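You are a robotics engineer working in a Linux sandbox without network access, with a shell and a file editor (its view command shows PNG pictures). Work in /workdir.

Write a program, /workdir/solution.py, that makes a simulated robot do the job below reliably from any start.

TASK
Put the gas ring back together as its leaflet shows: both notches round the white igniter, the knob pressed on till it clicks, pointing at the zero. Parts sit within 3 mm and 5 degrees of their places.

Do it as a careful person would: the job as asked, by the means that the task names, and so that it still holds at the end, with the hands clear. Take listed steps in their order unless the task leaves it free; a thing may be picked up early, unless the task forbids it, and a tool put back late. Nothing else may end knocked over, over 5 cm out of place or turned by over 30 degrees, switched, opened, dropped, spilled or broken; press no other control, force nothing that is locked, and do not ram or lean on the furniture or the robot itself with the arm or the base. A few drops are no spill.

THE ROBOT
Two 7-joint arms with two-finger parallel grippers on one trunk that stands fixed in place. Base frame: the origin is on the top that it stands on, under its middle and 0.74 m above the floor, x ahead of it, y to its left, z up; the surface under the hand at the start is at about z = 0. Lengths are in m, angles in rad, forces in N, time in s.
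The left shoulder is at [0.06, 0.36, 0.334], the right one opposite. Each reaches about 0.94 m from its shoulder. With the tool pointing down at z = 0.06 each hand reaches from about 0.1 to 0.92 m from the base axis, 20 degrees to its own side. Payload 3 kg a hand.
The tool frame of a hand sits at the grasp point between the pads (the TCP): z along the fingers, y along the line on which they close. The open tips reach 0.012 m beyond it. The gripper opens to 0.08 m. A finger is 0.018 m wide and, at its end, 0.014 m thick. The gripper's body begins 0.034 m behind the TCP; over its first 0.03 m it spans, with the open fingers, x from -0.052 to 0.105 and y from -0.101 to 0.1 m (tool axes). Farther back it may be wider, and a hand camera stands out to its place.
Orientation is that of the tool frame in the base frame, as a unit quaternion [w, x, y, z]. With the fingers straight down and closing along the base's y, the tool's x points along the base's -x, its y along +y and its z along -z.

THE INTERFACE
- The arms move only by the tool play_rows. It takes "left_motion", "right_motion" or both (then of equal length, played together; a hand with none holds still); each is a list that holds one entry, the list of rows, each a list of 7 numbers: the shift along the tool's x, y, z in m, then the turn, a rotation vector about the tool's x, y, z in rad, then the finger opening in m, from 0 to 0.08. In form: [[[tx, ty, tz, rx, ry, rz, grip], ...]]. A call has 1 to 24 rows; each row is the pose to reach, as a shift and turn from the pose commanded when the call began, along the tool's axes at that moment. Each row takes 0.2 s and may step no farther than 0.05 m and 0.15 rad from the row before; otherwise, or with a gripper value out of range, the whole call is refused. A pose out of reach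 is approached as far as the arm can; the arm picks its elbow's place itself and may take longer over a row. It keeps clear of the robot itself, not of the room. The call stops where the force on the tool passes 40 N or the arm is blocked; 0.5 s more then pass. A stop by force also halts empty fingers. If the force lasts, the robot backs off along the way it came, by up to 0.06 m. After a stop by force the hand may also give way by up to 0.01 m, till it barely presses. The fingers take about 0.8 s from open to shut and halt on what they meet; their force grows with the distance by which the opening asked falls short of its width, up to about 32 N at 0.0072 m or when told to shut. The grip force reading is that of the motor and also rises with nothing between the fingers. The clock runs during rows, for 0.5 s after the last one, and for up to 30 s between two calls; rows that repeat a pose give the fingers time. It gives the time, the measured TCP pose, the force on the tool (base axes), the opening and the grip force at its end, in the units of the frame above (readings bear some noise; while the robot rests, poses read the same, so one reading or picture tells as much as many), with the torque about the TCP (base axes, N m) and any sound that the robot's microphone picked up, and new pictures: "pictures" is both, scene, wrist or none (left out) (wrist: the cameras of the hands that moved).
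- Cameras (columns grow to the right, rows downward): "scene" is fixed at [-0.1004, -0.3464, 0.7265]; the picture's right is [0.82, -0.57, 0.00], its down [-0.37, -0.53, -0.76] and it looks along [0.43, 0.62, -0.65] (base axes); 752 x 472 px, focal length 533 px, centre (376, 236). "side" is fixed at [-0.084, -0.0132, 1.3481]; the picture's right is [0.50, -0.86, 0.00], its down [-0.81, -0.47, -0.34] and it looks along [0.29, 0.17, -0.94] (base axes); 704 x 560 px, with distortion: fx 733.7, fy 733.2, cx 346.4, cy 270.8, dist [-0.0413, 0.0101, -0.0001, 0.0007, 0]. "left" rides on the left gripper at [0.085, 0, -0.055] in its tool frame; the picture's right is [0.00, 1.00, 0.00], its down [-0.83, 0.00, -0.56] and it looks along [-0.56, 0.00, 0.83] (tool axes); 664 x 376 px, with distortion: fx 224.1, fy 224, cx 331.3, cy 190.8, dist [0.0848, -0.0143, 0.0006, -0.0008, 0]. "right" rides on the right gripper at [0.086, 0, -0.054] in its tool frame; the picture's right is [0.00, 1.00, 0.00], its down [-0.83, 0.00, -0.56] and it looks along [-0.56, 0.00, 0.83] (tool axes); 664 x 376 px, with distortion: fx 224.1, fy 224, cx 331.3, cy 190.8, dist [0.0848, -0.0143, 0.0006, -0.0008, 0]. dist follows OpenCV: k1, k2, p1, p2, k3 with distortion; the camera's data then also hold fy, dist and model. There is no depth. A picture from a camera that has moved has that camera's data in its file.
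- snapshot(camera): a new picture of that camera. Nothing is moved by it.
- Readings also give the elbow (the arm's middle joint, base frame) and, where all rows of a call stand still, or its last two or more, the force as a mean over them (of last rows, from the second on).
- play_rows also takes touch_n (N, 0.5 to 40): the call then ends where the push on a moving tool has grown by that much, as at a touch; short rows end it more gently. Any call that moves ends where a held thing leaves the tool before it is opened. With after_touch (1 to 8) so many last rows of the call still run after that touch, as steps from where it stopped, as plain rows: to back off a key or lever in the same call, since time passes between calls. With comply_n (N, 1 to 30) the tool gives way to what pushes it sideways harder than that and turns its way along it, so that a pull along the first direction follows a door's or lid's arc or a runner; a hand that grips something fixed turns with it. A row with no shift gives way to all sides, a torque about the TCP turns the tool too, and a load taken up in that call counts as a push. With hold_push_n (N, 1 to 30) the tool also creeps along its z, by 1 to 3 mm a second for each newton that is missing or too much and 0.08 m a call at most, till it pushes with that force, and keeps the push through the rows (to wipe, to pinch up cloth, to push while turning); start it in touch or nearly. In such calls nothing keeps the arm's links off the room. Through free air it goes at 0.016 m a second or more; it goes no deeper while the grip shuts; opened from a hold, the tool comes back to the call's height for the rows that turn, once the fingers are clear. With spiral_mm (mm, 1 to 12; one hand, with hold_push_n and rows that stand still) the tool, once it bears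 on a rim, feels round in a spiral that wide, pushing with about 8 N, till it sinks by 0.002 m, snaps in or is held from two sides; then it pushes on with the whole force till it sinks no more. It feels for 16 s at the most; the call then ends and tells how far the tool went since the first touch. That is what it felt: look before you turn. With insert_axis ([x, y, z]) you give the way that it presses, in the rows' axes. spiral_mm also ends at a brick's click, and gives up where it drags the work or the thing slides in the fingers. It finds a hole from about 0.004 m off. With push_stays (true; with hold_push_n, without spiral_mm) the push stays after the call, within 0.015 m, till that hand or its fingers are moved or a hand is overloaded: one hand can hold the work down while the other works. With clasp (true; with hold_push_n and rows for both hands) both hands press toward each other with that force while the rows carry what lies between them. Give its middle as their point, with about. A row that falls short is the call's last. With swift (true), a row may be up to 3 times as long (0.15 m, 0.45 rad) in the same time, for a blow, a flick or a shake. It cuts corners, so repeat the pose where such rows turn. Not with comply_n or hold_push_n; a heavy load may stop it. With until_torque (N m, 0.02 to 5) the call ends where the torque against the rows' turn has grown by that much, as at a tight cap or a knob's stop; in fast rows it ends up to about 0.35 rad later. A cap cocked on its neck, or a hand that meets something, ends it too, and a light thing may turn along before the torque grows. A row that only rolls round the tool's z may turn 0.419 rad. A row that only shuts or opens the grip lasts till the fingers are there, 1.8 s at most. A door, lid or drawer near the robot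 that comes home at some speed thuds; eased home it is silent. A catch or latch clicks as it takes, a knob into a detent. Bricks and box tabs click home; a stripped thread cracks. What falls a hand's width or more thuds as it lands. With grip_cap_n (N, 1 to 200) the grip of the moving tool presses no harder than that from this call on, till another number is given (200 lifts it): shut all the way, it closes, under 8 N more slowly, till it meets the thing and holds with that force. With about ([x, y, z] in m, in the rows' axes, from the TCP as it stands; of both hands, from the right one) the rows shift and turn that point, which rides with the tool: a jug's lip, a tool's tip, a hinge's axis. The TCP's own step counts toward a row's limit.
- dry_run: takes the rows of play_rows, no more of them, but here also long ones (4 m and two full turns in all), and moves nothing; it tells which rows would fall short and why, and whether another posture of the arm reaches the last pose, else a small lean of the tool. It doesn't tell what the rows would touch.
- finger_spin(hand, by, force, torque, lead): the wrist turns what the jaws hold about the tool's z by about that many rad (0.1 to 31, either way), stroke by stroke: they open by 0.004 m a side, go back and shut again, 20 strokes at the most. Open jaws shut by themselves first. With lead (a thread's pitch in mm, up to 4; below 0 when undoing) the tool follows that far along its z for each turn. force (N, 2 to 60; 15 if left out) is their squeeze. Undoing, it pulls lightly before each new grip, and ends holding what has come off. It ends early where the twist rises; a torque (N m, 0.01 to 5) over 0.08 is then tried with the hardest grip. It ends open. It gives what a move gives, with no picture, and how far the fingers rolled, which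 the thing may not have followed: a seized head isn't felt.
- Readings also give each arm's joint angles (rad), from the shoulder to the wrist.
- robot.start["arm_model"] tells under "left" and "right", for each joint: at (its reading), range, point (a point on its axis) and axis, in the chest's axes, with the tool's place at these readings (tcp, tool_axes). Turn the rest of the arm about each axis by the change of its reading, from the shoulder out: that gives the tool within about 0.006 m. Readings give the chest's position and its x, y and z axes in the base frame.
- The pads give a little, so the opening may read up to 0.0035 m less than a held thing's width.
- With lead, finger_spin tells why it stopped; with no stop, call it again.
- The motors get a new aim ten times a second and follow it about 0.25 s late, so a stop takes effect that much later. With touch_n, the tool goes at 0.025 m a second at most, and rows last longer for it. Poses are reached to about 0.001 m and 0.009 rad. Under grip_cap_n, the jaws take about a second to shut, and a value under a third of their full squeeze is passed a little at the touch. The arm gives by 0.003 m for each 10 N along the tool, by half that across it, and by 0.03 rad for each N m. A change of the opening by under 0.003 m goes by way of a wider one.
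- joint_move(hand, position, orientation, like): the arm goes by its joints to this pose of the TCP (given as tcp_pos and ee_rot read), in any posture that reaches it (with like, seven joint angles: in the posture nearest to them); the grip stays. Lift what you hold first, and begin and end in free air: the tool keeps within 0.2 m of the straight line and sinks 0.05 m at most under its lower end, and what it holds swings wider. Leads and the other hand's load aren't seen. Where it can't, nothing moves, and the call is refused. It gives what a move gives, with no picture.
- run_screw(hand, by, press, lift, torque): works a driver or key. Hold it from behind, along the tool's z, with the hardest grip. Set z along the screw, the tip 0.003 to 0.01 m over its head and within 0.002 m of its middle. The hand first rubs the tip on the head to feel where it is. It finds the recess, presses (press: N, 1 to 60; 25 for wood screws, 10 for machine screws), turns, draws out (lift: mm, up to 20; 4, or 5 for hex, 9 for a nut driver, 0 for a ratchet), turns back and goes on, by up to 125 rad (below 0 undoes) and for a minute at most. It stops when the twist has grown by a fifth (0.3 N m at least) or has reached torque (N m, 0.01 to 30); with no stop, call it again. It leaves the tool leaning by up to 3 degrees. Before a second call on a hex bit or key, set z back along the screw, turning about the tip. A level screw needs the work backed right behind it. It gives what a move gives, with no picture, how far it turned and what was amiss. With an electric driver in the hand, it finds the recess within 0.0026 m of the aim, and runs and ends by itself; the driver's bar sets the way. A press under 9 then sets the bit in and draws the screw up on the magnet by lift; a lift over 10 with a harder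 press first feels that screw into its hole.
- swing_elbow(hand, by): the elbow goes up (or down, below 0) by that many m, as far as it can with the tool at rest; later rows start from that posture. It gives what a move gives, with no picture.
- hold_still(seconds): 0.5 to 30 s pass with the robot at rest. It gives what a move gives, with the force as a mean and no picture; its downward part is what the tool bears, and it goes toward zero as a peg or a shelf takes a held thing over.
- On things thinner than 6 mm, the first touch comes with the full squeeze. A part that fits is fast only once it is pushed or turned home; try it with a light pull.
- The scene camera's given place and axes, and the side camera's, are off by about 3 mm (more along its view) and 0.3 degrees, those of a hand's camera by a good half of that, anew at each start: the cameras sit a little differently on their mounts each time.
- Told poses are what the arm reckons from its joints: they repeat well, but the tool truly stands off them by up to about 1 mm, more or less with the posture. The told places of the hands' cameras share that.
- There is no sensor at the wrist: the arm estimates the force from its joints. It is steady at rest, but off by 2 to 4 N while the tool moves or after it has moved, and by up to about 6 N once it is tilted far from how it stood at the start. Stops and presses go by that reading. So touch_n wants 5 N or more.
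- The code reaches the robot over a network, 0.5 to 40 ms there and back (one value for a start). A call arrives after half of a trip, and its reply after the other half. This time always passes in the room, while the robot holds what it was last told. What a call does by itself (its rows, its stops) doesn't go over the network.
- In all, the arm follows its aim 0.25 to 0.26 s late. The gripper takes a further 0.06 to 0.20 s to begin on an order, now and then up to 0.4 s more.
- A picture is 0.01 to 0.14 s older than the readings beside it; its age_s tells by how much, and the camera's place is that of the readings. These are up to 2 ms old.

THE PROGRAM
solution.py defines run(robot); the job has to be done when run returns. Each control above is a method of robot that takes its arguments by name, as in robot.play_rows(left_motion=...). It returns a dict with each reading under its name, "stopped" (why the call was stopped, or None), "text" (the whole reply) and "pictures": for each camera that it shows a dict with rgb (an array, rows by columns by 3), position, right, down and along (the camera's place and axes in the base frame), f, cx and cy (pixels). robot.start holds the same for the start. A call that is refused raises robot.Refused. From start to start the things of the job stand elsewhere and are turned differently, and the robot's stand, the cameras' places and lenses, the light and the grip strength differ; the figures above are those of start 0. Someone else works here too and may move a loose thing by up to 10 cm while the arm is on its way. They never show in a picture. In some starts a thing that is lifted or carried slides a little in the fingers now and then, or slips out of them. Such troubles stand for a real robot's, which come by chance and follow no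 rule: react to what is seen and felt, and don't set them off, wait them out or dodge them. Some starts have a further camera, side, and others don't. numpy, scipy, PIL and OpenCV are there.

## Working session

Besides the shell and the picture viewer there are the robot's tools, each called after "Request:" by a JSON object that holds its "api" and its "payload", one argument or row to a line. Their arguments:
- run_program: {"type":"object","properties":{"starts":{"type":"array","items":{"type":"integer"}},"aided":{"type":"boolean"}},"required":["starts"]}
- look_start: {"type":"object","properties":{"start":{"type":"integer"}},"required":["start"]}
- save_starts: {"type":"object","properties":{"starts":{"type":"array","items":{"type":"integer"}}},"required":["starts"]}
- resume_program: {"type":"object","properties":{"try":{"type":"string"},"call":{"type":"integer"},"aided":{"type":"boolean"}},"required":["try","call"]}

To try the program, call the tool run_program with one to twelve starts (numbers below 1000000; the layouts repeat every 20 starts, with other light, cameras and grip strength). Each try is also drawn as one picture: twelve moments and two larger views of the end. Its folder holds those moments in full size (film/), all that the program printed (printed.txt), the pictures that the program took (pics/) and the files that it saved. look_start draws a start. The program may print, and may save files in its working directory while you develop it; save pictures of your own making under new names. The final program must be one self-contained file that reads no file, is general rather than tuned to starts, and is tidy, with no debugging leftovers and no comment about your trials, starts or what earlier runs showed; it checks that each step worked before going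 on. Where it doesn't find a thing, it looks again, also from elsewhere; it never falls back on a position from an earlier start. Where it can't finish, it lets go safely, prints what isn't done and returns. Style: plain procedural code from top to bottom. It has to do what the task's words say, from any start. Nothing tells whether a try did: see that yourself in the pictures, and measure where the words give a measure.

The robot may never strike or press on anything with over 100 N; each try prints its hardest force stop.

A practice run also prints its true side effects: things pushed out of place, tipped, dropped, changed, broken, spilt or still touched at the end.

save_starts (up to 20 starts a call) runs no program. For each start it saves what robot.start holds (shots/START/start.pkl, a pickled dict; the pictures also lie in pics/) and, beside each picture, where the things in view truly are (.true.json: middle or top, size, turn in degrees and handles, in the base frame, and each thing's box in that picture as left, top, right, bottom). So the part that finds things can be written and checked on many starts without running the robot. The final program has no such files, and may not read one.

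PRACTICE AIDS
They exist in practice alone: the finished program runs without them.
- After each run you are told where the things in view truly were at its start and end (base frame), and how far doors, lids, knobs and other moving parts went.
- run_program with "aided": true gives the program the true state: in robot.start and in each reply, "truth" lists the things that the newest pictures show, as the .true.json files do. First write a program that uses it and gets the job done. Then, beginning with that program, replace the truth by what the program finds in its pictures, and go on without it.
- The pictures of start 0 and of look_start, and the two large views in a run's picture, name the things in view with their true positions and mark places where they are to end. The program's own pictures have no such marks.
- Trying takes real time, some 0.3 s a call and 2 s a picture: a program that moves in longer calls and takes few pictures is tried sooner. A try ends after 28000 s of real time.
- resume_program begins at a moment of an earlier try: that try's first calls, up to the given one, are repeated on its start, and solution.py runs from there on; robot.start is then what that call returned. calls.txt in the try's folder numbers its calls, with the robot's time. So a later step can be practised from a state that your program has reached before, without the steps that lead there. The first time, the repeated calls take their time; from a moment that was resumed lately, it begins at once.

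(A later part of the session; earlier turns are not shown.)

Request:
{"api": "run_program", "payload": {
  "starts": [120,121,122,123,124,125,126,127,128,129]
}}

```text
start 120: the program ran to its end; ended at 517 s after 363 calls; force stops 0; side effects: none; picture: runs/043_start120/film.png
truly, at the start (base frame, m): drip pan middle [0.186, 0.032, 0.007], turned 128.0 degrees; burner crown middle [0.391, 0.421, 0.011], turned -75.0 degrees; burner cap middle [0.5, 0.558, 0.007], turned -35.0 degrees; pan support middle [0.224, 0.489, 0.025], turned 10.0 degrees; coffee pot star middle [0.356, 0.08, 0.006], turned 167.0 degrees; knob collar middle [0.354, -0.038, 0.004], turned -137.0 degrees; gas knob middle [0.458, 0.081, 0.011], turned -100.0 degrees; gas ring leaflet middle [0.616, 0.221, 0.133], turned -87.0 degrees; gas ring middle [0.346, 0.26, 0.042], turned -90.0 degrees; toy pail middle [0.436, 0.65, 0.017], turned 120.0 degrees; grey stone ring middle [0.346, 0.665, 0.006], turned 90.0 degrees; short peg middle [0.414, -0.143, 0.041], turned 90.0 degrees; tall peg middle [0.37, -0.143, 0.062], turned 90.0 degrees; red stone ring middle [0.251, 0.665, 0.006], turned 123.0 degrees; tall peg middle [0.414, -0.187, 0.062], turned 90.0 degrees; roof knob middle [0.426, 0.71, 0.009], turned 90.0 degrees
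truly, at the end (base frame, m): drip pan middle [0.362, 0.26, 0.065], turned -90.0 degrees; burner crown middle [0.362, 0.26, 0.075], turned -90.0 degrees; burner cap middle [0.362, 0.26, 0.086], turned -5.0 degrees; pan support middle [0.362, 0.261, 0.083], turned 0.0 degrees; coffee pot star middle [0.362, 0.261, 0.106], turned 180.0 degrees; knob collar middle [0.243, 0.259, 0.062], turned 133.0 degrees; gas knob middle [0.243, 0.26, 0.078], turned -89.0 degrees; saucer rack leaflet middle [0.63, -0.4, 0.133], turned -90.0 degrees; peg rail middle [0.401, -0.4, 0.009], turned 90.0 degrees; peg rail middle [0.463, -0.4, 0.009], turned 90.0 degrees; drip slab middle [0.281, -0.4, 0.013], turned -90.0 degrees; gas ring middle [0.346, 0.26, 0.042], turned -90.0 degrees; tall peg middle [0.414, -0.187, 0.062], turned 90.0 degrees; gas ring leaflet middle [0.616, 0.221, 0.133], turned -87.0 degrees; short peg middle [0.37, -0.187, 0.041], turned 90.0 degrees; toy pail middle [0.436, 0.65, 0.017], turned 120.0 degrees
A part has slipped out of the left hand.
The gas ring is back together.

start 121: the program ran to its end; ended at 572 s after 431 calls; force stops 0; side effects: none; picture: runs/043_start121/film.png
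truly, at the start (base frame, m): drip pan middle [0.272, -0.242, 0.007], turned 162.0 degrees; burner crown middle [0.365, 0.112, 0.011], turned -5.0 degrees; burner cap middle [0.585, 0.252, 0.007], turned 110.0 degrees; pan support middle [0.215, 0.161, 0.025], turned 92.0 degrees; coffee pot star middle [0.436, -0.215, 0.006], turned 130.0 degrees; knob collar middle [0.199, -0.365, 0.004], turned -8.0 degrees; gas knob middle [0.405, -0.341, 0.011], turned -109.0 degrees; gas ring leaflet middle [0.622, -0.036, 0.133], turned -90.0 degrees; tall peg middle [0.414, -0.487, 0.062], turned 90.0 degrees; short peg middle [0.414, -0.443, 0.041], turned 90.0 degrees; tall peg middle [0.37, -0.443, 0.062], turned 90.0 degrees; short peg middle [0.37, -0.487, 0.041], turned 90.0 degrees; gas ring middle [0.346, -0.04, 0.042], turned -90.0 degrees; short peg middle [0.326, -0.443, 0.041], turned 90.0 degrees; short peg middle [0.326, -0.487, 0.041], turned 90.0 degrees; tall peg middle [0.282, -0.443, 0.062], turned 90.0 degrees
truly, at the end (base frame, m): drip pan middle [0.362, -0.04, 0.065], turned -90.0 degrees; burner crown middle [0.362, -0.04, 0.075], turned -90.0 degrees; burner cap middle [0.362, -0.04, 0.086], turned 110.0 degrees; pan support middle [0.362, -0.039, 0.083], turned 0.0 degrees; coffee pot star middle [0.363, -0.04, 0.106], turned -180.0 degrees; knob collar middle [0.243, -0.039, 0.062], turned 120.0 degrees; gas knob middle [0.243, -0.039, 0.078], turned -90.0 degrees; tall peg middle [0.414, -0.487, 0.062], turned 90.0 degrees; tall peg middle [0.37, -0.443, 0.062], turned 90.0 degrees; short peg middle [0.414, -0.443, 0.041], turned 90.0 degrees; short peg middle [0.37, -0.487, 0.041], turned 90.0 degrees; short peg middle [0.326, -0.443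, 0.041], turned 90.0 degrees; short peg middle [0.326, -0.487, 0.041], turned 90.0 degrees; roof knob middle [0.426, 0.41, 0.009], turned 90.0 degrees; roof knob middle [0.426, 0.465, 0.009], turned 90.0 degrees; toy pail middle [0.436, 0.35, 0.017], turned 120.0 degrees
The gas ring is back together.

start 122: the program ran to its end; ended at 472 s after 315 calls; force stops 0; side effects: none; picture: runs/043_start122/film.png
truly, at the start (base frame, m): drip pan middle [0.119, -0.212, 0.007], turned 84.0 degrees; burner crown middle [0.399, 0.121, 0.011], turned 147.0 degrees; burner cap middle [0.497, 0.275, 0.007], turned 65.0 degrees; pan support middle [0.253, 0.169, 0.025], turned -177.0 degrees; coffee pot star middle [0.431, -0.237, 0.006], turned 112.0 degrees; knob collar middle [0.548, -0.279, 0.004], turned 90.0 degrees; gas knob middle [0.608, -0.344, 0.011], turned -74.0 degrees; gas ring leaflet middle [0.632, -0.021, 0.133], turned -88.0 degrees; tall peg middle [0.37, -0.443, 0.062], turned 90.0 degrees; short peg middle [0.414, -0.443, 0.041], turned 90.0 degrees; tall peg middle [0.414, -0.487, 0.062], turned 90.0 degrees; short peg middle [0.326, -0.443, 0.041], turned 90.0 degrees; short peg middle [0.37, -0.487, 0.041], turned 90.0 degrees; tall peg middle [0.282, -0.443, 0.062], turned 90.0 degrees; short peg middle [0.326, -0.487, 0.041], turned 90.0 degrees; tall peg middle [0.282, -0.487, 0.062], turned 90.0 degrees
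truly, at the end (base frame, m): drip pan middle [0.362, -0.04, 0.065], turned -90.0 degrees; burner crown middle [0.362, -0.04, 0.075], turned -90.0 degrees; burner cap middle [0.362, -0.04, 0.086], turned 5.0 degrees; pan support middle [0.362, -0.04, 0.083], turned 90.0 degrees; coffee pot star middle [0.363, -0.04, 0.106], turned -180.0 degrees; knob collar middle [0.243, -0.04, 0.062], turned 16.0 degrees; gas knob middle [0.243, -0.04, 0.078], turned -91.0 degrees; tall peg middle [0.414, -0.487, 0.062], turned 90.0 degrees; tall peg middle [0.37, -0.443, 0.062], turned 90.0 degrees; short peg middle [0.414, -0.443, 0.041], turned 90.0 degrees; short peg middle [0.37, -0.487, 0.041], turned 90.0 degrees; short peg middle [0.326, -0.443, 0.041], turned 90.0 degrees; tall peg middle [0.282, -0.443, 0.062], turned 90.0 degrees; short peg middle [0.326, -0.487, 0.041], turned 90.0 degrees; tall peg middle [0.282, -0.487, 0.062], turned 90.0 degrees; roof knob middle [0.426, 0.41, 0.009], turned 90.0 degrees
The gas ring is back together.

start 123: the program ran to its end; ended at 597 s after 375 calls; force stops 0; side effects: none; picture: runs/043_start123/film.png
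truly, at the start (base frame, m): drip pan middle [0.268, -0.156, 0.007], turned -174.0 degrees; burner crown middle [0.438, 0.27, 0.011], turned 110.0 degrees; burner cap middle [0.412, 0.36, 0.007], turned 114.0 degrees; pan support middle [0.229, 0.28, 0.025], turned -99.0 degrees; coffee pot star middle [0.436, -0.115, 0.006], turned 130.0 degrees; knob collar middle [0.322, -0.277, 0.004], turned -65.0 degrees; gas knob middle [0.487, -0.312, 0.011], turned 9.0 degrees; gas ring leaflet middle [0.63, 0.06, 0.133], turned -90.0 degrees; gas ring middle [0.346, 0.06, 0.042], turned -90.0 degrees; tall peg middle [0.414, -0.387, 0.062], turned 90.0 degrees; short peg middle [0.414, -0.343, 0.041], turned 90.0 degrees; toy pail middle [0.436, 0.45, 0.017], turned 120.0 degrees; tall peg middle [0.37, -0.343, 0.062], turned 90.0 degrees; short peg middle [0.37, -0.387, 0.041], turned 90.0 degrees; grey stone ring middle [0.346, 0.465, 0.006], turned 90.0 degrees; short peg middle [0.326, -0.343, 0.041], turned 90.0 degrees
truly, at the end (base frame, m): drip pan middle [0.362, 0.06, 0.065], turned -90.0 degrees; burner crown middle [0.362, 0.059, 0.075], turned -90.0 degrees; burner cap middle [0.362, 0.06, 0.086], turned 126.0 degrees; pan support middle [0.362, 0.06, 0.083], turned 0.0 degrees; coffee pot star middle [0.363, 0.059, 0.106], turned -180.0 degrees; knob collar middle [0.244, 0.06, 0.062], turned 59.0 degrees; gas knob middle [0.243, 0.06, 0.078], turned -90.0 degrees; tall peg middle [0.414, -0.387, 0.062], turned 90.0 degrees; tall peg middle [0.37, -0.343, 0.062], turned 90.0 degrees; short peg middle [0.37, -0.387, 0.041], turned 90.0 degrees; short peg middle [0.414, -0.343, 0.041], turned 90.0 degrees; short peg middle [0.326, -0.387, 0.041],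 turned 90.0 degrees; tall peg middle [0.282, -0.387, 0.062], turned 90.0 degrees; toy pail middle [0.436, 0.45, 0.017], turned 120.0 degrees; short peg middle [0.326, -0.343, 0.041], turned 90.0 degrees; tall peg middle [0.282, -0.343, 0.062], turned 90.0 degrees
A part has slipped out of the left hand.
A part has slipped out of the right hand.
The gas ring is back together.

start 124: the program ran to its end; ended at 466 s after 310 calls; force stops 0; side effects: none; picture: runs/043_start124/film.png
truly, at the start (base frame, m): drip pan middle [0.226, -0.191, 0.007], turned 22.0 degrees; burner crown middle [0.455, 0.305, 0.011], turned -117.0 degrees; burner cap middle [0.479, 0.21, 0.007], turned 9.0 degrees; pan support middle [0.251, 0.244, 0.025], turned 45.0 degrees; coffee pot star middle [0.397, -0.175, 0.006], turned 133.0 degrees; knob collar middle [0.487, -0.356, 0.004], turned 19.0 degrees; gas knob middle [0.557, -0.365, 0.011], turned 110.0 degrees; gas ring leaflet middle [0.626, -0.035, 0.133], turned -91.0 degrees; tall peg middle [0.414, -0.437, 0.062], turned 90.0 degrees; tall peg middle [0.37, -0.393, 0.062], turned 90.0 degrees; short peg middle [0.414, -0.393, 0.041], turned 90.0 degrees; gas ring middle [0.346, 0.01, 0.042], turned -90.0 degrees; short peg middle [0.37, -0.437, 0.041], turned 90.0 degrees; short peg middle [0.326, -0.393, 0.041], turned 90.0 degrees; tall peg middle [0.282, -0.393, 0.062], turned 90.0 degrees; short peg middle [0.326, -0.437, 0.041], turned 90.0 degrees
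truly, at the end (base frame, m): drip pan middle [0.362, 0.01, 0.065], turned -90.0 degrees; burner crown middle [0.363, 0.01, 0.075], turned -90.0 degrees; burner cap middle [0.362, 0.01, 0.086], turned -113.0 degrees; pan support middle [0.362, 0.01, 0.083], turned 90.0 degrees; coffee pot star middle [0.363, 0.01, 0.106], turned -179.0 degrees; knob collar middle [0.243, 0.009, 0.062], turned 49.0 degrees; gas knob middle [0.243, 0.01, 0.078], turned -90.0 degrees; tall peg middle [0.414, -0.437, 0.062], turned 90.0 degrees; tall peg middle [0.37, -0.393, 0.062], turned 90.0 degrees; short peg middle [0.414, -0.393, 0.041], turned 90.0 degrees; short peg middle [0.37, -0.437, 0.041], turned 90.0 degrees; short peg middle [0.326, -0.437, 0.041], turned 90.0 degrees; tall peg middle [0.282, -0.437, 0.062], turned 90.0 degrees; short peg middle [0.326, -0.393, 0.041], turned 90.0 degrees; tall peg middle [0.282, -0.393, 0.062], turned 90.0 degrees; toy pail middle [0.436, 0.4, 0.017], turned 120.0 degrees
The gas ring is back together.

start 125: the program ran to its end; ended at 810 s after 611 calls; force stops 0; side effects: none; picture: runs/043_start125/film.png
truly, at the start (base frame, m): drip pan middle [0.241, 0.08, 0.007], turned -118.0 degrees; burner crown middle [0.43, 0.507, 0.011], turned -5.0 degrees; burner cap middle [0.358, 0.591, 0.007], turned -161.0 degrees; pan support middle [0.198, 0.597, 0.025], turned -177.0 degrees; coffee pot star middle [0.422, 0.154, 0.006], turned 126.0 degrees; knob collar middle [0.56, 0.049, 0.004], turned 10.0 degrees; gas knob middle [0.396, 0.038, 0.011], turned -115.0 degrees; tall peg middle [0.414, -0.087, 0.062], turned 90.0 degrees; short peg middle [0.414, -0.043, 0.041], turned 90.0 degrees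; tall peg middle [0.37, -0.043, 0.062], turned 90.0 degrees; short peg middle [0.37, -0.087, 0.041], turned 90.0 degrees; short peg middle [0.326, -0.043, 0.041], turned 90.0 degrees; gas ring leaflet middle [0.633, 0.375, 0.133], turned -92.0 degrees; gas ring middle [0.346, 0.36, 0.042], turned -90.0 degrees; short peg middle [0.326, -0.087, 0.041], turned 90.0 degrees; tall peg middle [0.282, -0.043, 0.062], turned 90.0 degrees
truly, at the end (base frame, m): drip pan middle [0.362, 0.361, 0.065], turned -90.0 degrees; burner crown middle [0.361, 0.36, 0.075], turned -90.0 degrees; burner cap middle [0.362, 0.36, 0.086], turned -113.0 degrees; pan support middle [0.362, 0.36, 0.083], turned 90.0 degrees; coffee pot star middle [0.362, 0.359, 0.106], turned -180.0 degrees; knob collar middle [0.243, 0.36, 0.062], turned 140.0 degrees; gas knob middle [0.243, 0.36, 0.078], turned -91.0 degrees; gas ring leaflet middle [0.633, 0.375, 0.133], turned -92.0 degrees; gas ring middle [0.346, 0.36, 0.042], turned -90.0 degrees; saucer rack leaflet middle [0.63, -0.3, 0.133], turned -90.0 degrees; peg rail middle [0.463, -0.3, 0.009], turned 90.0 degrees; peg rail middle [0.401, -0.3, 0.009], turned 90.0 degrees; drip slab middle [0.281, -0.3, 0.013], turned -90.0 degrees; tall peg middle [0.414, -0.087, 0.062], turned 90.0 degrees
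A part has slipped out of the left hand.
The gas ring is back together.

start 126: the program ran to its end; ended at 483 s after 320 calls; force stops 0; side effects: none; picture: runs/043_start126/film.png
truly, at the start (base frame, m): drip pan middle [0.13, -0.204, 0.007], turned -129.0 degrees; burner crown middle [0.411, 0.203, 0.011], turned -28.0 degrees; burner cap middle [0.43, 0.3, 0.007], turned -119.0 degrees; pan support middle [0.248, 0.245, 0.025], turned 22.0 degrees; coffee pot star middle [0.368, -0.165, 0.006], turned 145.0 degrees; knob collar middle [0.426, -0.371, 0.004], turned -50.0 degrees; gas knob middle [0.413, -0.28, 0.011], turned -165.0 degrees; gas ring leaflet middle [0.58, 0.01, 0.133], turned -90.0 degrees; tall peg middle [0.364, -0.437, 0.062], turned 90.0 degrees; short peg middle [0.364, -0.393, 0.041], turned 90.0 degrees; saucer rack leaflet middle [0.58, -0.65, 0.133], turned -90.0 degrees; tall peg middle [0.32, -0.393, 0.062], turned 90.0 degrees; peg holder middle [0.276, -0.415, 0.011], turned -90.0 degrees; peg rail middle [0.413, -0.65, 0.009], turned 90.0 degrees
truly, at the end (base frame, m): drip pan middle [0.312, 0.01, 0.065], turned -90.0 degrees; burner crown middle [0.312, 0.01, 0.075], turned -90.0 degrees; burner cap middle [0.312, 0.01, 0.086], turned -179.0 degrees; pan support middle [0.312, 0.01, 0.083], turned 0.0 degrees; coffee pot star middle [0.313, 0.01, 0.106], turned -180.0 degrees; knob collar middle [0.193, 0.01, 0.062], turned -21.0 degrees; gas knob middle [0.193, 0.01, 0.078], turned -90.0 degrees; tall peg middle [0.364, -0.437, 0.062], turned 90.0 degrees; tall peg middle [0.32, -0.393, 0.062], turned 90.0 degrees; short peg middle [0.364, -0.393, 0.041], turned 90.0 degrees; short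 peg middle [0.32, -0.437, 0.041], turned 90.0 degrees; toy pail middle [0.386, 0.4, 0.017], turned 120.0 degrees; roof knob middle [0.376, 0.46, 0.009], turned 90.0 degrees; short peg middle [0.276, -0.437, 0.041], turned 90.0 degrees; short peg middle [0.276, -0.393, 0.041], turned 90.0 degrees; roof knob middle [0.376, 0.515, 0.009], turned 90.0 degrees
The gas ring is back together.

start 127: the program ran to its end; ended at 685 s after 485 calls; force stops 0; side effects: none; picture: runs/043_start127/film.png
truly, at the start (base frame, m): drip pan middle [0.251, -0.18, 0.007], turned -6.0 degrees; burner crown middle [0.364, 0.241, 0.011], turned -32.0 degrees; burner cap middle [0.48, 0.307, 0.007], turned 91.0 degrees; pan support middle [0.217, 0.266, 0.025], turned -98.0 degrees; coffee pot star middle [0.413, -0.178, 0.006], turned 123.0 degrees; knob collar middle [0.383, -0.3, 0.004], turned -58.0 degrees; gas knob middle [0.482, -0.406, 0.011], turned 166.0 degrees; gas ring leaflet middle [0.63, -0.03, 0.133], turned -89.0 degrees; tall peg middle [0.414, -0.437, 0.062], turned 90.0 degrees; short peg middle [0.414, -0.393, 0.041], turned 90.0 degrees; tall peg middle [0.37, -0.393, 0.062], turned 90.0 degrees; gas ring middle [0.346, 0.01, 0.042], turned -90.0 degrees; short peg middle [0.37, -0.437, 0.041], turned 90.0 degrees; short peg middle [0.326, -0.393, 0.041], turned 90.0 degrees; tall peg middle [0.282, -0.393, 0.062], turned 90.0 degrees; short peg middle [0.326, -0.437, 0.041], turned 90.0 degrees
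truly, at the end (base frame, m): drip pan middle [0.361, 0.01, 0.065], turned -89.0 degrees; burner crown middle [0.361, 0.01, 0.075], turned -89.0 degrees; burner cap middle [0.361, 0.009, 0.086], turned 62.0 degrees; pan support middle [0.362, 0.01, 0.083], turned -180.0 degrees; coffee pot star middle [0.362, 0.01, 0.106], turned -180.0 degrees; knob collar middle [0.243, 0.009, 0.062], turned 32.0 degrees; gas knob middle [0.243, 0.009, 0.078], turned -89.0 degrees; tall peg middle [0.414, -0.437, 0.062], turned 90.0 degrees; tall peg middle [0.37, -0.393, 0.062], turned 90.0 degrees; short peg middle [0.414, -0.393, 0.041], turned 90.0 degrees; short peg middle [0.37, -0.437, 0.041], turned 90.0 degrees; short peg middle [0.326, -0.437, 0.041], turned 90.0 degrees; tall peg middle [0.282, -0.437, 0.062], turned 90.0 degrees; short peg middle [0.326, -0.393, 0.041], turned 90.0 degrees; tall peg middle [0.282, -0.393, 0.062], turned 90.0 degrees; toy pail middle [0.436, 0.4, 0.017], turned 120.0 degrees
The gas ring is back together.

start 128: the program ran to its end; ended at 714 s after 502 calls; force stops 0; side effects: none; picture: runs/043_start128/film.png
truly, at the start (base frame, m): drip pan middle [0.203, 0.073, 0.007], turned -85.0 degrees; burner crown middle [0.441, 0.513, 0.011], turned -13.0 degrees; burner cap middle [0.422, 0.611, 0.007], turned -1.0 degrees; pan support middle [0.236, 0.567, 0.025], turned 91.0 degrees; coffee pot star middle [0.389, 0.143, 0.006], turned 107.0 degrees; knob collar middle [0.27, 0.194, 0.004], turned -103.0 degrees; gas knob middle [0.479, 0.036, 0.011], turned -56.0 degrees; gas ring middle [0.346, 0.36, 0.042], turned -90.0 degrees; gas ring leaflet middle [0.633, 0.366, 0.133], turned -91.0 degrees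; tall peg middle [0.414, -0.087, 0.062], turned 90.0 degrees; short peg middle [0.414, -0.043, 0.041], turned 90.0 degrees; toy pail middle [0.436, 0.75, 0.017], turned 120.0 degrees; tall peg middle [0.37, -0.043, 0.062], turned 90.0 degrees; grey stone ring middle [0.346, 0.765, 0.006], turned 90.0 degrees; red stone ring middle [0.251, 0.765, 0.006], turned 123.0 degrees; short peg middle [0.326, -0.043, 0.041], turned 90.0 degrees
truly, at the end (base frame, m): drip pan middle [0.361, 0.36, 0.065], turned -90.0 degrees; burner crown middle [0.361, 0.36, 0.075], turned -90.0 degrees; burner cap middle [0.361, 0.36, 0.086], turned -61.0 degrees; pan support middle [0.362, 0.36, 0.083], turned 90.0 degrees; coffee pot star middle [0.362, 0.359, 0.106], turned 90.0 degrees; knob collar middle [0.243, 0.36, 0.062], turned -73.0 degrees; gas knob middle [0.243, 0.36, 0.078], turned -89.0 degrees; gas ring leaflet middle [0.633, 0.366, 0.133], turned -91.0 degrees; gas ring middle [0.346, 0.36, 0.042], turned -90.0 degrees; saucer rack leaflet middle [0.63, -0.3, 0.133], turned -90.0 degrees; peg rail middle [0.401, -0.3, 0.009], turned 90.0 degrees; peg rail middle [0.463, -0.3, 0.009], turned 90.0 degrees; drip slab middle [0.281, -0.3, 0.013], turned -90.0 degrees; tall peg middle [0.414, -0.087, 0.062], turned 90.0 degrees
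The gas ring is back together.

start 129: the program ran to its end; ended at 464 s after 314 calls; force stops 0; side effects: none; picture: runs/043_start129/film.png
truly, at the start (base frame, m): drip pan middle [0.235, -0.272, 0.007], turned 67.0 degrees; burner crown middle [0.413, 0.123, 0.011], turned -27.0 degrees; burner cap middle [0.443, 0.265, 0.007], turned -147.0 degrees; pan support middle [0.14, 0.169, 0.025], turned 176.0 degrees; coffee pot star middle [0.404, -0.227, 0.006], turned 117.0 degrees; knob collar middle [0.549, -0.378, 0.004], turned -170.0 degrees; gas knob middle [0.392, -0.361, 0.011], turned -85.0 degrees; tall peg middle [0.414, -0.487, 0.062], turned 90.0 degrees; short peg middle [0.414, -0.443, 0.041], turned 90.0 degrees; tall peg middle [0.37, -0.443, 0.062], turned 90.0 degrees; short peg middle [0.37, -0.487, 0.041], turned 90.0 degrees; short peg middle [0.326, -0.487, 0.041], turned 90.0 degrees; short peg middle [0.326, -0.443, 0.041], turned 90.0 degrees; tall peg middle [0.282, -0.487, 0.062], turned 90.0 degrees; tall peg middle [0.282, -0.443, 0.062], turned 90.0 degrees; saucer rack leaflet middle [0.63, -0.7, 0.133], turned -90.0 degrees
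truly, at the end (base frame, m): drip pan middle [0.363, -0.039, 0.065], turned -89.0 degrees; burner crown middle [0.362, -0.04, 0.075], turned -90.0 degrees; burner cap middle [0.363, -0.04, 0.086], turned 108.0 degrees; pan support middle [0.362, -0.04, 0.083], turned -90.0 degrees; coffee pot star middle [0.363, -0.04, 0.106], turned 180.0 degrees; knob collar middle [0.244, -0.04, 0.062], turned -76.0 degrees; gas knob middle [0.243, -0.04, 0.078], turned -89.0 degrees; tall peg middle [0.414, -0.487, 0.062], turned 90.0 degrees; tall peg middle [0.37, -0.443, 0.062], turned 90.0 degrees; short peg middle [0.414, -0.443, 0.041], turned 90.0 degrees; short peg middle [0.37, -0.487, 0.041], turned 90.0 degrees; short peg middle [0.326, -0.443, 0.041], turned 90.0 degrees; tall peg middle [0.282, -0.443, 0.062], turned 90.0 degrees; short peg middle [0.326, -0.487, 0.041], turned 90.0 degrees; tall peg middle [0.282, -0.487, 0.062], turned 90.0 degrees; roof knob middle [0.426, 0.41, 0.009], turned 90.0 degrees
The gas ring is back together.
```

Request:
{"api": "run_program", "payload": {
  "starts": [130,131,132,133,134,135,136,137,138,139]
}}

```text
start 130: the program ran to its end; ended at 556 s after 425 calls; force stops 0; side effects: none; picture: runs/044_start130/film.png
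truly, at the start (base frame, m): drip pan middle [0.206, -0.257, 0.007], turned -104.0 degrees; burner crown middle [0.459, 0.11, 0.011], turned -98.0 degrees; burner cap middle [0.483, 0.28, 0.007], turned 85.0 degrees; pan support middle [0.292, 0.163, 0.025], turned -91.0 degrees; coffee pot star middle [0.415, -0.244, 0.006], turned -149.0 degrees; knob collar middle [0.59, -0.378, 0.004], turned 37.0 degrees; gas knob middle [0.246, -0.373, 0.011], turned 10.0 degrees; gas ring leaflet middle [0.623, -0.002, 0.133], turned -92.0 degrees; tall peg middle [0.414, -0.487, 0.062], turned 90.0 degrees; tall peg middle [0.37, -0.443, 0.062], turned 90.0 degrees; short peg middle [0.414, -0.443, 0.041], turned 90.0 degrees; short peg middle [0.37, -0.487, 0.041], turned 90.0 degrees; short peg middle [0.326, -0.487, 0.041], turned 90.0 degrees; tall peg middle [0.282, -0.487, 0.062], turned 90.0 degrees; short peg middle [0.326, -0.443, 0.041], turned 90.0 degrees; tall peg middle [0.282, -0.443, 0.062], turned 90.0 degrees
truly, at the end (base frame, m): drip pan middle [0.363, -0.039, 0.065], turned -90.0 degrees; burner crown middle [0.362, -0.04, 0.075], turned -90.0 degrees; burner cap middle [0.362, -0.04, 0.086], turned -20.0 degrees; pan support middle [0.362, -0.04, 0.083], turned -90.0 degrees; coffee pot star middle [0.363, -0.04, 0.106], turned -90.0 degrees; knob collar middle [0.243, -0.04, 0.062], turned 98.0 degrees; gas knob middle [0.243, -0.04, 0.078], turned -90.0 degrees; tall peg middle [0.414, -0.487, 0.062], turned 90.0 degrees; tall peg middle [0.37, -0.443, 0.062], turned 90.0 degrees; short peg middle [0.414, -0.443, 0.041], turned 90.0 degrees; short peg middle [0.37, -0.487, 0.041], turned 90.0 degrees; short peg middle [0.326, -0.443, 0.041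], turned 90.0 degrees; tall peg middle [0.282, -0.443, 0.062], turned 90.0 degrees; short peg middle [0.326, -0.487, 0.041], turned 90.0 degrees; tall peg middle [0.282, -0.487, 0.062], turned 90.0 degrees; roof knob middle [0.426, 0.41, 0.009], turned 90.0 degrees
The gas ring is back together.

start 131: the program ran to its end; ended at 561 s after 411 calls; force stops 0; side effects: none; picture: runs/044_start131/film.png
truly, at the start (base frame, m): drip pan middle [0.217, 0.169, 0.007], turned -165.0 degrees; burner crown middle [0.467, 0.619, 0.011], turned -80.0 degrees; burner cap middle [0.368, 0.644, 0.007], turned -142.0 degrees; pan support middle [0.168, 0.683, 0.025], turned 79.0 degrees; coffee pot star middle [0.384, 0.223, 0.006], turned 117.0 degrees; knob collar middle [0.501, 0.212, 0.004], turned 97.0 degrees; gas knob middle [0.517, 0.097, 0.011], turned 106.0 degrees; tall peg middle [0.414, 0.013, 0.062], turned 90.0 degrees; short peg middle [0.414, 0.057, 0.041], turned 90.0 degrees; tall peg middle [0.37, 0.057, 0.062], turned 90.0 degrees; gas ring middle [0.346, 0.46, 0.042], turned -90.0 degrees; short peg middle [0.37, 0.013, 0.041], turned 90.0 degrees; gas ring leaflet middle [0.63, 0.46, 0.133], turned -90.0 degrees; short peg middle [0.326, 0.057, 0.041], turned 90.0 degrees; short peg middle [0.326, 0.013, 0.041], turned 90.0 degrees; tall peg middle [0.282, 0.057, 0.062], turned 90.0 degrees
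truly, at the end (base frame, m): drip pan middle [0.362, 0.46, 0.065], turned -90.0 degrees; burner crown middle [0.363, 0.461, 0.075], turned -90.0 degrees; burner cap middle [0.362, 0.46, 0.086], turned -111.0 degrees; pan support middle [0.362, 0.46, 0.083], turned 90.0 degrees; coffee pot star middle [0.362, 0.46, 0.106], turned -180.0 degrees; knob collar middle [0.242, 0.46, 0.062], turned -149.0 degrees; gas knob middle [0.243, 0.46, 0.078], turned -90.0 degrees; gas ring leaflet middle [0.63, 0.46, 0.133], turned -90.0 degrees; gas ring middle [0.346, 0.46, 0.042], turned -90.0 degrees; saucer rack leaflet middle [0.63, -0.2, 0.133], turned -90.0 degrees; peg rail middle [0.401, -0.2, 0.009], turned 90.0 degrees; peg rail middle [0.463, -0.2, 0.009], turned 90.0 degrees; drip slab middle [0.281, -0.2, 0.013], turned -90.0 degrees
The gas ring is back together.

start 132: the program ran to its end; ended at 566 s after 503 calls; force stops 0; side effects: none; picture: runs/044_start132/film.png
truly, at the start (base frame, m): drip pan middle [0.291, -0.227, 0.007], turned 173.0 degrees; burner crown middle [0.461, 0.268, 0.011], turned 13.0 degrees; burner cap middle [0.45, 0.147, 0.007], turned -135.0 degrees; pan support middle [0.223, 0.196, 0.025], turned 180.0 degrees; coffee pot star middle [0.445, -0.222, 0.006], turned 129.0 degrees; knob collar middle [0.628, -0.344, 0.004], turned 133.0 degrees; gas knob middle [0.474, -0.375, 0.011], turned 15.0 degrees; tall peg middle [0.37, -0.443, 0.062], turned 90.0 degrees; short peg middle [0.414, -0.443, 0.041], turned 90.0 degrees; tall peg middle [0.414, -0.487, 0.062], turned 90.0 degrees; short peg middle [0.326, -0.443, 0.041], turned 90.0 degrees; short peg middle [0.37, -0.487, 0.041], turned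 90.0 degrees; tall peg middle [0.282, -0.443, 0.062], turned 90.0 degrees; gas ring leaflet middle [0.635, -0.084, 0.133], turned -89.0 degrees; short peg middle [0.326, -0.487, 0.041], turned 90.0 degrees; tall peg middle [0.282, -0.487, 0.062], turned 90.0 degrees
truly, at the end (base frame, m): drip pan middle [0.361, -0.04, 0.065], turned -90.0 degrees; burner crown middle [0.361, -0.041, 0.075], turned -90.0 degrees; burner cap middle [0.362, -0.04, 0.086], turned 149.0 degrees; pan support middle [0.361, -0.04, 0.083], turned 0.0 degrees; coffee pot star middle [0.362, -0.041, 0.106], turned 180.0 degrees; knob collar middle [0.243, -0.041, 0.062], turned 89.0 degrees; gas knob middle [0.242, -0.041, 0.078], turned -89.0 degrees; tall peg middle [0.414, -0.487, 0.062], turned 90.0 degrees; tall peg middle [0.37, -0.443, 0.062], turned 90.0 degrees; short peg middle [0.414, -0.443, 0.041], turned 90.0 degrees; short peg middle [0.37, -0.487, 0.041], turned 90.0 degrees; short peg middle [0.326, -0.443, 0.041], turned 90.0 degrees; tall peg middle [0.282, -0.443, 0.062], turned 90.0 degrees; short peg middle [0.326, -0.487, 0.041], turned 90.0 degrees; tall peg middle [0.282, -0.487, 0.062], turned 90.0 degrees; roof knob middle [0.426, 0.41, 0.009], turned 90.0 degrees
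The gas ring is back together.

start 133: the program ran to its end; ended at 696 s after 425 calls; force stops 0; side effects: none; picture: runs/044_start133/film.png
truly, at the start (base frame, m): drip pan middle [0.064, -0.149, 0.007], turned -59.0 degrees; burner crown middle [0.388, 0.223, 0.011], turned -5.0 degrees; burner cap middle [0.404, 0.31, 0.007], turned -80.0 degrees; pan support middle [0.23, 0.26, 0.025], turned -8.0 degrees; coffee pot star middle [0.262, -0.213, 0.006], turned -94.0 degrees; knob collar middle [0.334, -0.319, 0.004], turned -159.0 degrees; gas knob middle [0.399, -0.256, 0.011], turned 114.0 degrees; gas ring leaflet middle [0.561, -0.045, 0.133], turned -87.0 degrees; tall peg middle [0.364, -0.437, 0.062], turned 90.0 degrees; saucer rack leaflet middle [0.58, -0.65, 0.133], turned -90.0 degrees; short peg middle [0.364, -0.393, 0.041], turned 90.0 degrees; tall peg middle [0.32, -0.393, 0.062], turned 90.0 degrees; short peg middle [0.32, -0.437, 0.041], turned 90.0 degrees; gas ring middle [0.296, 0.01, 0.042], turned -90.0 degrees; short peg middle [0.276, -0.393, 0.041], turned 90.0 degrees; short peg middle [0.276, -0.437, 0.041], turned 90.0 degrees
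truly, at the end (base frame, m): drip pan middle [0.312, 0.01, 0.065], turned -90.0 degrees; burner crown middle [0.313, 0.01, 0.075], turned -90.0 degrees; burner cap middle [0.312, 0.01, 0.086], turned 175.0 degrees; pan support middle [0.312, 0.01, 0.083], turned 90.0 degrees; coffee pot star middle [0.313, 0.009, 0.106], turned -90.0 degrees; knob collar middle [0.193, 0.01, 0.062], turned -89.0 degrees; gas knob middle [0.193, 0.01, 0.078], turned -88.0 degrees; tall peg middle [0.364, -0.437, 0.062], turned 90.0 degrees; tall peg middle [0.32, -0.393, 0.062], turned 90.0 degrees; short peg middle [0.364, -0.393, 0.041], turned 90.0 degrees; short peg middle [0.32, -0.437, 0.041], turned 90.0 degrees; toy pail middle [0.386, 0.4, 0.017], turned 120.0 degrees; roof knob middle [0.376, 0.46, 0.009], turned 90.0 degrees; short peg middle [0.276, -0.437, 0.041], turned 90.0 degrees; short peg middle [0.276, -0.393, 0.041], turned 90.0 degrees; roof knob middle [0.376, 0.515, 0.009], turned 90.0 degrees
A part has slipped out of the right hand.
The gas ring is back together.

start 134: the program ran to its end; ended at 527 s after 324 calls; force stops 0; side effects: none; picture: runs/044_start134/film.png
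truly, at the start (base frame, m): drip pan middle [0.206, -0.244, 0.007], turned 27.0 degrees; burner crown middle [0.444, 0.193, 0.011], turned 86.0 degrees; burner cap middle [0.53, 0.364, 0.007], turned 162.0 degrees; pan support middle [0.093, 0.182, 0.025], turned 178.0 degrees; coffee pot star middle [0.399, -0.18, 0.006], turned 123.0 degrees; knob collar middle [0.389, -0.311, 0.004], turned 42.0 degrees; gas knob middle [0.469, -0.313, 0.011], turned -115.0 degrees; gas ring leaflet middle [0.624, 0.001, 0.133], turned -89.0 degrees; saucer rack leaflet middle [0.63, -0.65, 0.133], turned -90.0 degrees; tall peg middle [0.414, -0.437, 0.062], turned 90.0 degrees; short peg middle [0.414, -0.393, 0.041], turned 90.0 degrees; gas ring middle [0.346, 0.01, 0.042], turned -90.0 degrees; tall peg middle [0.37, -0.393, 0.062], turned 90.0 degrees; short peg middle [0.37, -0.437, 0.041], turned 90.0 degrees; toy pail middle [0.436, 0.4, 0.017], turned 120.0 degrees
truly, at the end (base frame, m): drip pan middle [0.362, 0.009, 0.065], turned -90.0 degrees; burner crown middle [0.362, 0.01, 0.075], turned -90.0 degrees; burner cap middle [0.362, 0.01, 0.086], turned 27.0 degrees; pan support middle [0.362, 0.01, 0.083], turned 90.0 degrees; coffee pot star middle [0.363, 0.009, 0.106], turned 180.0 degrees; knob collar middle [0.243, 0.01, 0.062], turned 131.0 degrees; gas knob middle [0.243, 0.01, 0.078], turned -89.0 degrees; tall peg middle [0.414, -0.437, 0.062], turned 90.0 degrees; tall peg middle [0.37, -0.393, 0.062], turned 90.0 degrees; short peg middle [0.414, -0.393, 0.041], turned 90.0 degrees; short peg middle [0.37, -0.437, 0.041], turned 90.0 degrees; short peg middle [0.326, -0.437, 0.041], turned 90.0 degrees; tall peg middle [0.282, -0.437, 0.062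], turned 90.0 degrees; short peg middle [0.326, -0.393, 0.041], turned 90.0 degrees; tall peg middle [0.282, -0.393, 0.062], turned 90.0 degrees; toy pail middle [0.436, 0.4, 0.017], turned 120.0 degrees
The gas ring is back together.

start 135: the program ran to its end; ended at 990 s after 512 calls; force stops 0; side effects: none; picture: runs/044_start135/film.png
truly, at the start (base frame, m): drip pan middle [0.297, -0.311, 0.007], turned -77.0 degrees; burner crown middle [0.414, 0.084, 0.011], turned -7.0 degrees; burner cap middle [0.472, 0.181, 0.007], turned 117.0 degrees; pan support middle [0.264, 0.12, 0.025], turned 83.0 degrees; coffee pot star middle [0.453, -0.266, 0.006], turned 6.0 degrees; knob collar middle [0.445, -0.417, 0.004], turned 86.0 degrees; gas knob middle [0.544, -0.408, 0.011], turned 178.0 degrees; gas ring leaflet middle [0.624, -0.116, 0.133], turned -90.0 degrees; tall peg middle [0.37, -0.493, 0.062], turned 90.0 degrees; short peg middle [0.414, -0.493, 0.041], turned 90.0 degrees; tall peg middle [0.414, -0.537, 0.062], turned 90.0 degrees; short peg middle [0.326, -0.493, 0.041], turned 90.0 degrees; short peg middle [0.37, -0.537, 0.041], turned 90.0 degrees; tall peg middle [0.282, -0.493, 0.062], turned 90.0 degrees; short peg middle [0.326, -0.537, 0.041], turned 90.0 degrees; tall peg middle [0.282, -0.537, 0.062], turned 90.0 degrees
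truly, at the end (base frame, m): drip pan middle [0.362, -0.09, 0.065], turned -90.0 degrees; burner crown middle [0.361, -0.09, 0.075], turned -90.0 degrees; burner cap middle [0.36, -0.09, 0.086], turned 11.0 degrees; pan support middle [0.362, -0.09, 0.083], turned 90.0 degrees; coffee pot star middle [0.361, -0.09, 0.106], turned 90.0 degrees; knob collar middle [0.243, -0.09, 0.062], turned 86.0 degrees; gas knob middle [0.242, -0.09, 0.078], turned -89.0 degrees; tall peg middle [0.37, -0.493, 0.062], turned 90.0 degrees; tall peg middle [0.414, -0.537, 0.062], turned 90.0 degrees; short peg middle [0.414, -0.493, 0.041], turned 90.0 degrees; short peg middle [0.37, -0.537, 0.041], turned 90.0 degrees; short peg middle [0.326, -0.493, 0.041], turned 90.0 degrees; tall peg middle [0.282, -0.493, 0.062], turned 90.0 degrees; roof knob middle [0.426, 0.415, 0.009], turned 90.0 degrees; short peg middle [0.326, -0.537, 0.041], turned 90.0 degrees; tall peg middle [0.282, -0.537, 0.062], turned 90.0 degrees
A part has slipped out of the right hand.
A part has slipped out of the right hand.
The gas ring is back together.

start 136: the program ran to its end; ended at 568 s after 364 calls; force stops 0; side effects: none; picture: runs/044_start136/film.png
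truly, at the start (base frame, m): drip pan middle [0.132, -0.116, 0.007], turned -2.0 degrees; burner crown middle [0.404, 0.25, 0.011], turned 69.0 degrees; burner cap middle [0.525, 0.322, 0.007], turned 84.0 degrees; pan support middle [0.242, 0.269, 0.025], turned 173.0 degrees; coffee pot star middle [0.429, -0.129, 0.006], turned 123.0 degrees; knob collar middle [0.286, -0.167, 0.004], turned 162.0 degrees; gas knob middle [0.532, -0.281, 0.011], turned -62.0 degrees; gas ring leaflet middle [0.633, -0.004, 0.133], turned -89.0 degrees; short peg middle [0.414, -0.343, 0.041], turned 90.0 degrees; tall peg middle [0.37, -0.343, 0.062], turned 90.0 degrees; toy pail middle [0.436, 0.45, 0.017], turned 120.0 degrees; saucer rack leaflet middle [0.63, -0.6, 0.133], turned -90.0 degrees; short peg middle [0.326, -0.343, 0.041], turned 90.0 degrees; gas ring middle [0.346, 0.06, 0.042], turned -90.0 degrees; tall peg middle [0.282, -0.343, 0.062], turned 90.0 degrees
truly, at the end (base frame, m): drip pan middle [0.362, 0.06, 0.065], turned -89.0 degrees; burner crown middle [0.362, 0.06, 0.075], turned -90.0 degrees; burner cap middle [0.362, 0.06, 0.086], turned 84.0 degrees; pan support middle [0.362, 0.06, 0.083], turned -90.0 degrees; coffee pot star middle [0.363, 0.06, 0.106], turned -180.0 degrees; knob collar middle [0.243, 0.059, 0.062], turned -93.0 degrees; gas knob middle [0.243, 0.06, 0.078], turned -89.0 degrees; tall peg middle [0.414, -0.387, 0.062], turned 90.0 degrees; tall peg middle [0.37, -0.343, 0.062], turned 90.0 degrees; short peg middle [0.37, -0.387, 0.041], turned 90.0 degrees; short peg middle [0.414, -0.343, 0.041], turned 90.0 degrees; short peg middle [0.326, -0.387, 0.041], turned 90.0 degrees; tall peg middle [0.282, -0.387, 0.062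], turned 90.0 degrees; toy pail middle [0.436, 0.45, 0.017], turned 120.0 degrees; short peg middle [0.326, -0.343, 0.041], turned 90.0 degrees; tall peg middle [0.282, -0.343, 0.062], turned 90.0 degrees
The gas ring is back together.

start 137: the program ran to its end; ended at 497 s after 319 calls; force stops 0; side effects: none; picture: runs/044_start137/film.png
truly, at the start (base frame, m): drip pan middle [0.265, -0.25, 0.007], turned 174.0 degrees; burner crown middle [0.553, 0.258, 0.011], turned 129.0 degrees; burner cap middle [0.413, 0.194, 0.007], turned 37.0 degrees; pan support middle [0.187, 0.193, 0.025], turned -177.0 degrees; coffee pot star middle [0.43, -0.246, 0.006], turned 137.0 degrees; knob collar middle [0.543, -0.377, 0.004], turned 168.0 degrees; gas knob middle [0.465, -0.362, 0.011], turned 31.0 degrees; gas ring leaflet middle [0.633, -0.063, 0.133], turned -90.0 degrees; tall peg middle [0.37, -0.443, 0.062], turned 90.0 degrees; tall peg middle [0.414, -0.487, 0.062], turned 90.0 degrees; short peg middle [0.414, -0.443, 0.041], turned 90.0 degrees; tall peg middle [0.282, -0.443, 0.062], turned 90.0 degrees; short peg middle [0.37, -0.487, 0.041], turned 90.0 degrees; short peg middle [0.326, -0.443, 0.041], turned 90.0 degrees; tall peg middle [0.282, -0.487, 0.062], turned 90.0 degrees; short peg middle [0.326, -0.487, 0.041], turned 90.0 degrees
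truly, at the end (base frame, m): drip pan middle [0.362, -0.04, 0.065], turned -90.0 degrees; burner crown middle [0.361, -0.04, 0.075], turned -90.0 degrees; burner cap middle [0.362, -0.04, 0.086], turned -40.0 degrees; pan support middle [0.361, -0.04, 0.083], turned -90.0 degrees; coffee pot star middle [0.362, -0.04, 0.106], turned -179.0 degrees; knob collar middle [0.243, -0.04, 0.062], turned 108.0 degrees; gas knob middle [0.243, -0.04, 0.078], turned -90.0 degrees; tall peg middle [0.414, -0.487, 0.062], turned 90.0 degrees; tall peg middle [0.37, -0.443, 0.062], turned 90.0 degrees; short peg middle [0.414, -0.443, 0.041], turned 90.0 degrees; short peg middle [0.37, -0.487, 0.041], turned 90.0 degrees; short peg middle [0.326, -0.443, 0.041], turned 90.0 degrees; tall peg middle [0.282, -0.443, 0.062], turned 90.0 degrees; short peg middle [0.326, -0.487, 0.041], turned 90.0 degrees; tall peg middle [0.282, -0.487, 0.062], turned 90.0 degrees; roof knob middle [0.426, 0.41, 0.009], turned 90.0 degrees
The gas ring is back together.

start 138: the program ran to its end; ended at 904 s after 689 calls; force stops 0; side effects: none; picture: runs/044_start138/film.png
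truly, at the start (base frame, m): drip pan middle [0.191, 0.094, 0.007], turned 137.0 degrees; burner crown middle [0.536, 0.589, 0.011], turned 34.0 degrees; burner cap middle [0.441, 0.548, 0.007], turned -57.0 degrees; pan support middle [0.231, 0.568, 0.025], turned 174.0 degrees; coffee pot star middle [0.436, 0.185, 0.006], turned 130.0 degrees; knob collar middle [0.446, 0.037, 0.004], turned -29.0 degrees; gas knob middle [0.572, 0.009, 0.011], turned -78.0 degrees; short peg middle [0.414, -0.043, 0.041], turned 90.0 degrees; tall peg middle [0.414, -0.087, 0.062], turned 90.0 degrees; gas ring leaflet middle [0.63, 0.3, 0.133], turned -92.0 degrees; tall peg middle [0.37, -0.043, 0.062], turned 90.0 degrees; gas ring middle [0.346, 0.36, 0.042], turned -90.0 degrees; short peg middle [0.37, -0.087, 0.041], turned 90.0 degrees; short peg middle [0.326, -0.043, 0.041], turned 90.0 degrees; tall peg middle [0.282, -0.043, 0.062], turned 90.0 degrees; short peg middle [0.326, -0.087, 0.041], turned 90.0 degrees
truly, at the end (base frame, m): drip pan middle [0.362, 0.36, 0.065], turned -90.0 degrees; burner crown middle [0.362, 0.36, 0.075], turned -90.0 degrees; burner cap middle [0.362, 0.36, 0.086], turned -86.0 degrees; pan support middle [0.362, 0.36, 0.083], turned 90.0 degrees; coffee pot star middle [0.362, 0.36, 0.106], turned 180.0 degrees; knob collar middle [0.243, 0.36, 0.062], turned 179.0 degrees; gas knob middle [0.243, 0.36, 0.078], turned -89.0 degrees; gas ring middle [0.346, 0.36, 0.042], turned -90.0 degrees; saucer rack leaflet middle [0.63, -0.3, 0.133], turned -90.0 degrees; gas ring leaflet middle [0.63, 0.3, 0.133], turned -92.0 degrees; peg rail middle [0.463, -0.3, 0.009], turned 90.0 degrees; peg rail middle [0.401, -0.3, 0.009],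 turned 90.0 degrees; drip slab middle [0.281, -0.3, 0.013], turned -90.0 degrees; tall peg middle [0.414, -0.087, 0.062], turned 90.0 degrees
The gas ring is back together.

start 139: the program ran to its end; ended at 959 s after 482 calls; force stops 0; side effects: none; picture: runs/044_start139/film.png
truly, at the start (base frame, m): drip pan middle [0.257, -0.325, 0.007], turned -113.0 degrees; burner crown middle [0.421, 0.144, 0.011], turned 174.0 degrees; burner cap middle [0.405, 0.225, 0.007], turned 9.0 degrees; pan support middle [0.171, 0.213, 0.025], turned 7.0 degrees; coffee pot star middle [0.439, -0.236, 0.006], turned -166.0 degrees; knob collar middle [0.319, -0.184, 0.004], turned 39.0 degrees; gas knob middle [0.629, -0.33, 0.011], turned 2.0 degrees; tall peg middle [0.414, -0.487, 0.062], turned 90.0 degrees; tall peg middle [0.37, -0.443, 0.062], turned 90.0 degrees; short peg middle [0.414, -0.443, 0.041], turned 90.0 degrees; gas ring leaflet middle [0.622, -0.021, 0.133], turned -89.0 degrees; short peg middle [0.37, -0.487, 0.041], turned 90.0 degrees; short peg middle [0.326, -0.443, 0.041], turned 90.0 degrees; short peg middle [0.326, -0.487, 0.041], turned 90.0 degrees; tall peg middle [0.282, -0.443, 0.062], turned 90.0 degrees; tall peg middle [0.282, -0.487, 0.062], turned 90.0 degrees
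truly, at the end (base frame, m): drip pan middle [0.361, -0.04, 0.065], turned -90.0 degrees; burner crown middle [0.362, -0.041, 0.075], turned -90.0 degrees; burner cap middle [0.362, -0.041, 0.086], turned 8.0 degrees; pan support middle [0.361, -0.041, 0.083], turned 90.0 degrees; coffee pot star middle [0.362, -0.041, 0.106], turned -90.0 degrees; knob collar middle [0.243, -0.04, 0.062], turned -37.0 degrees; gas knob middle [0.243, -0.04, 0.078], turned -91.0 degrees; tall peg middle [0.414, -0.487, 0.062], turned 90.0 degrees; tall peg middle [0.37, -0.443, 0.062], turned 90.0 degrees; short peg middle [0.414, -0.443, 0.041], turned 90.0 degrees; short peg middle [0.37, -0.487, 0.041], turned 90.0 degrees; short peg middle [0.326, -0.443, 0.041], turned 90.0 degrees; tall peg middle [0.282, -0.443, 0.062], turned 90.0 degrees; short peg middle [0.326, -0.487, 0.041], turned 90.0 degrees; tall peg middle [0.282, -0.487, 0.062], turned 90.0 degrees; roof knob middle [0.426, 0.41, 0.009], turned 90.0 degrees
The gas ring is back together.
```

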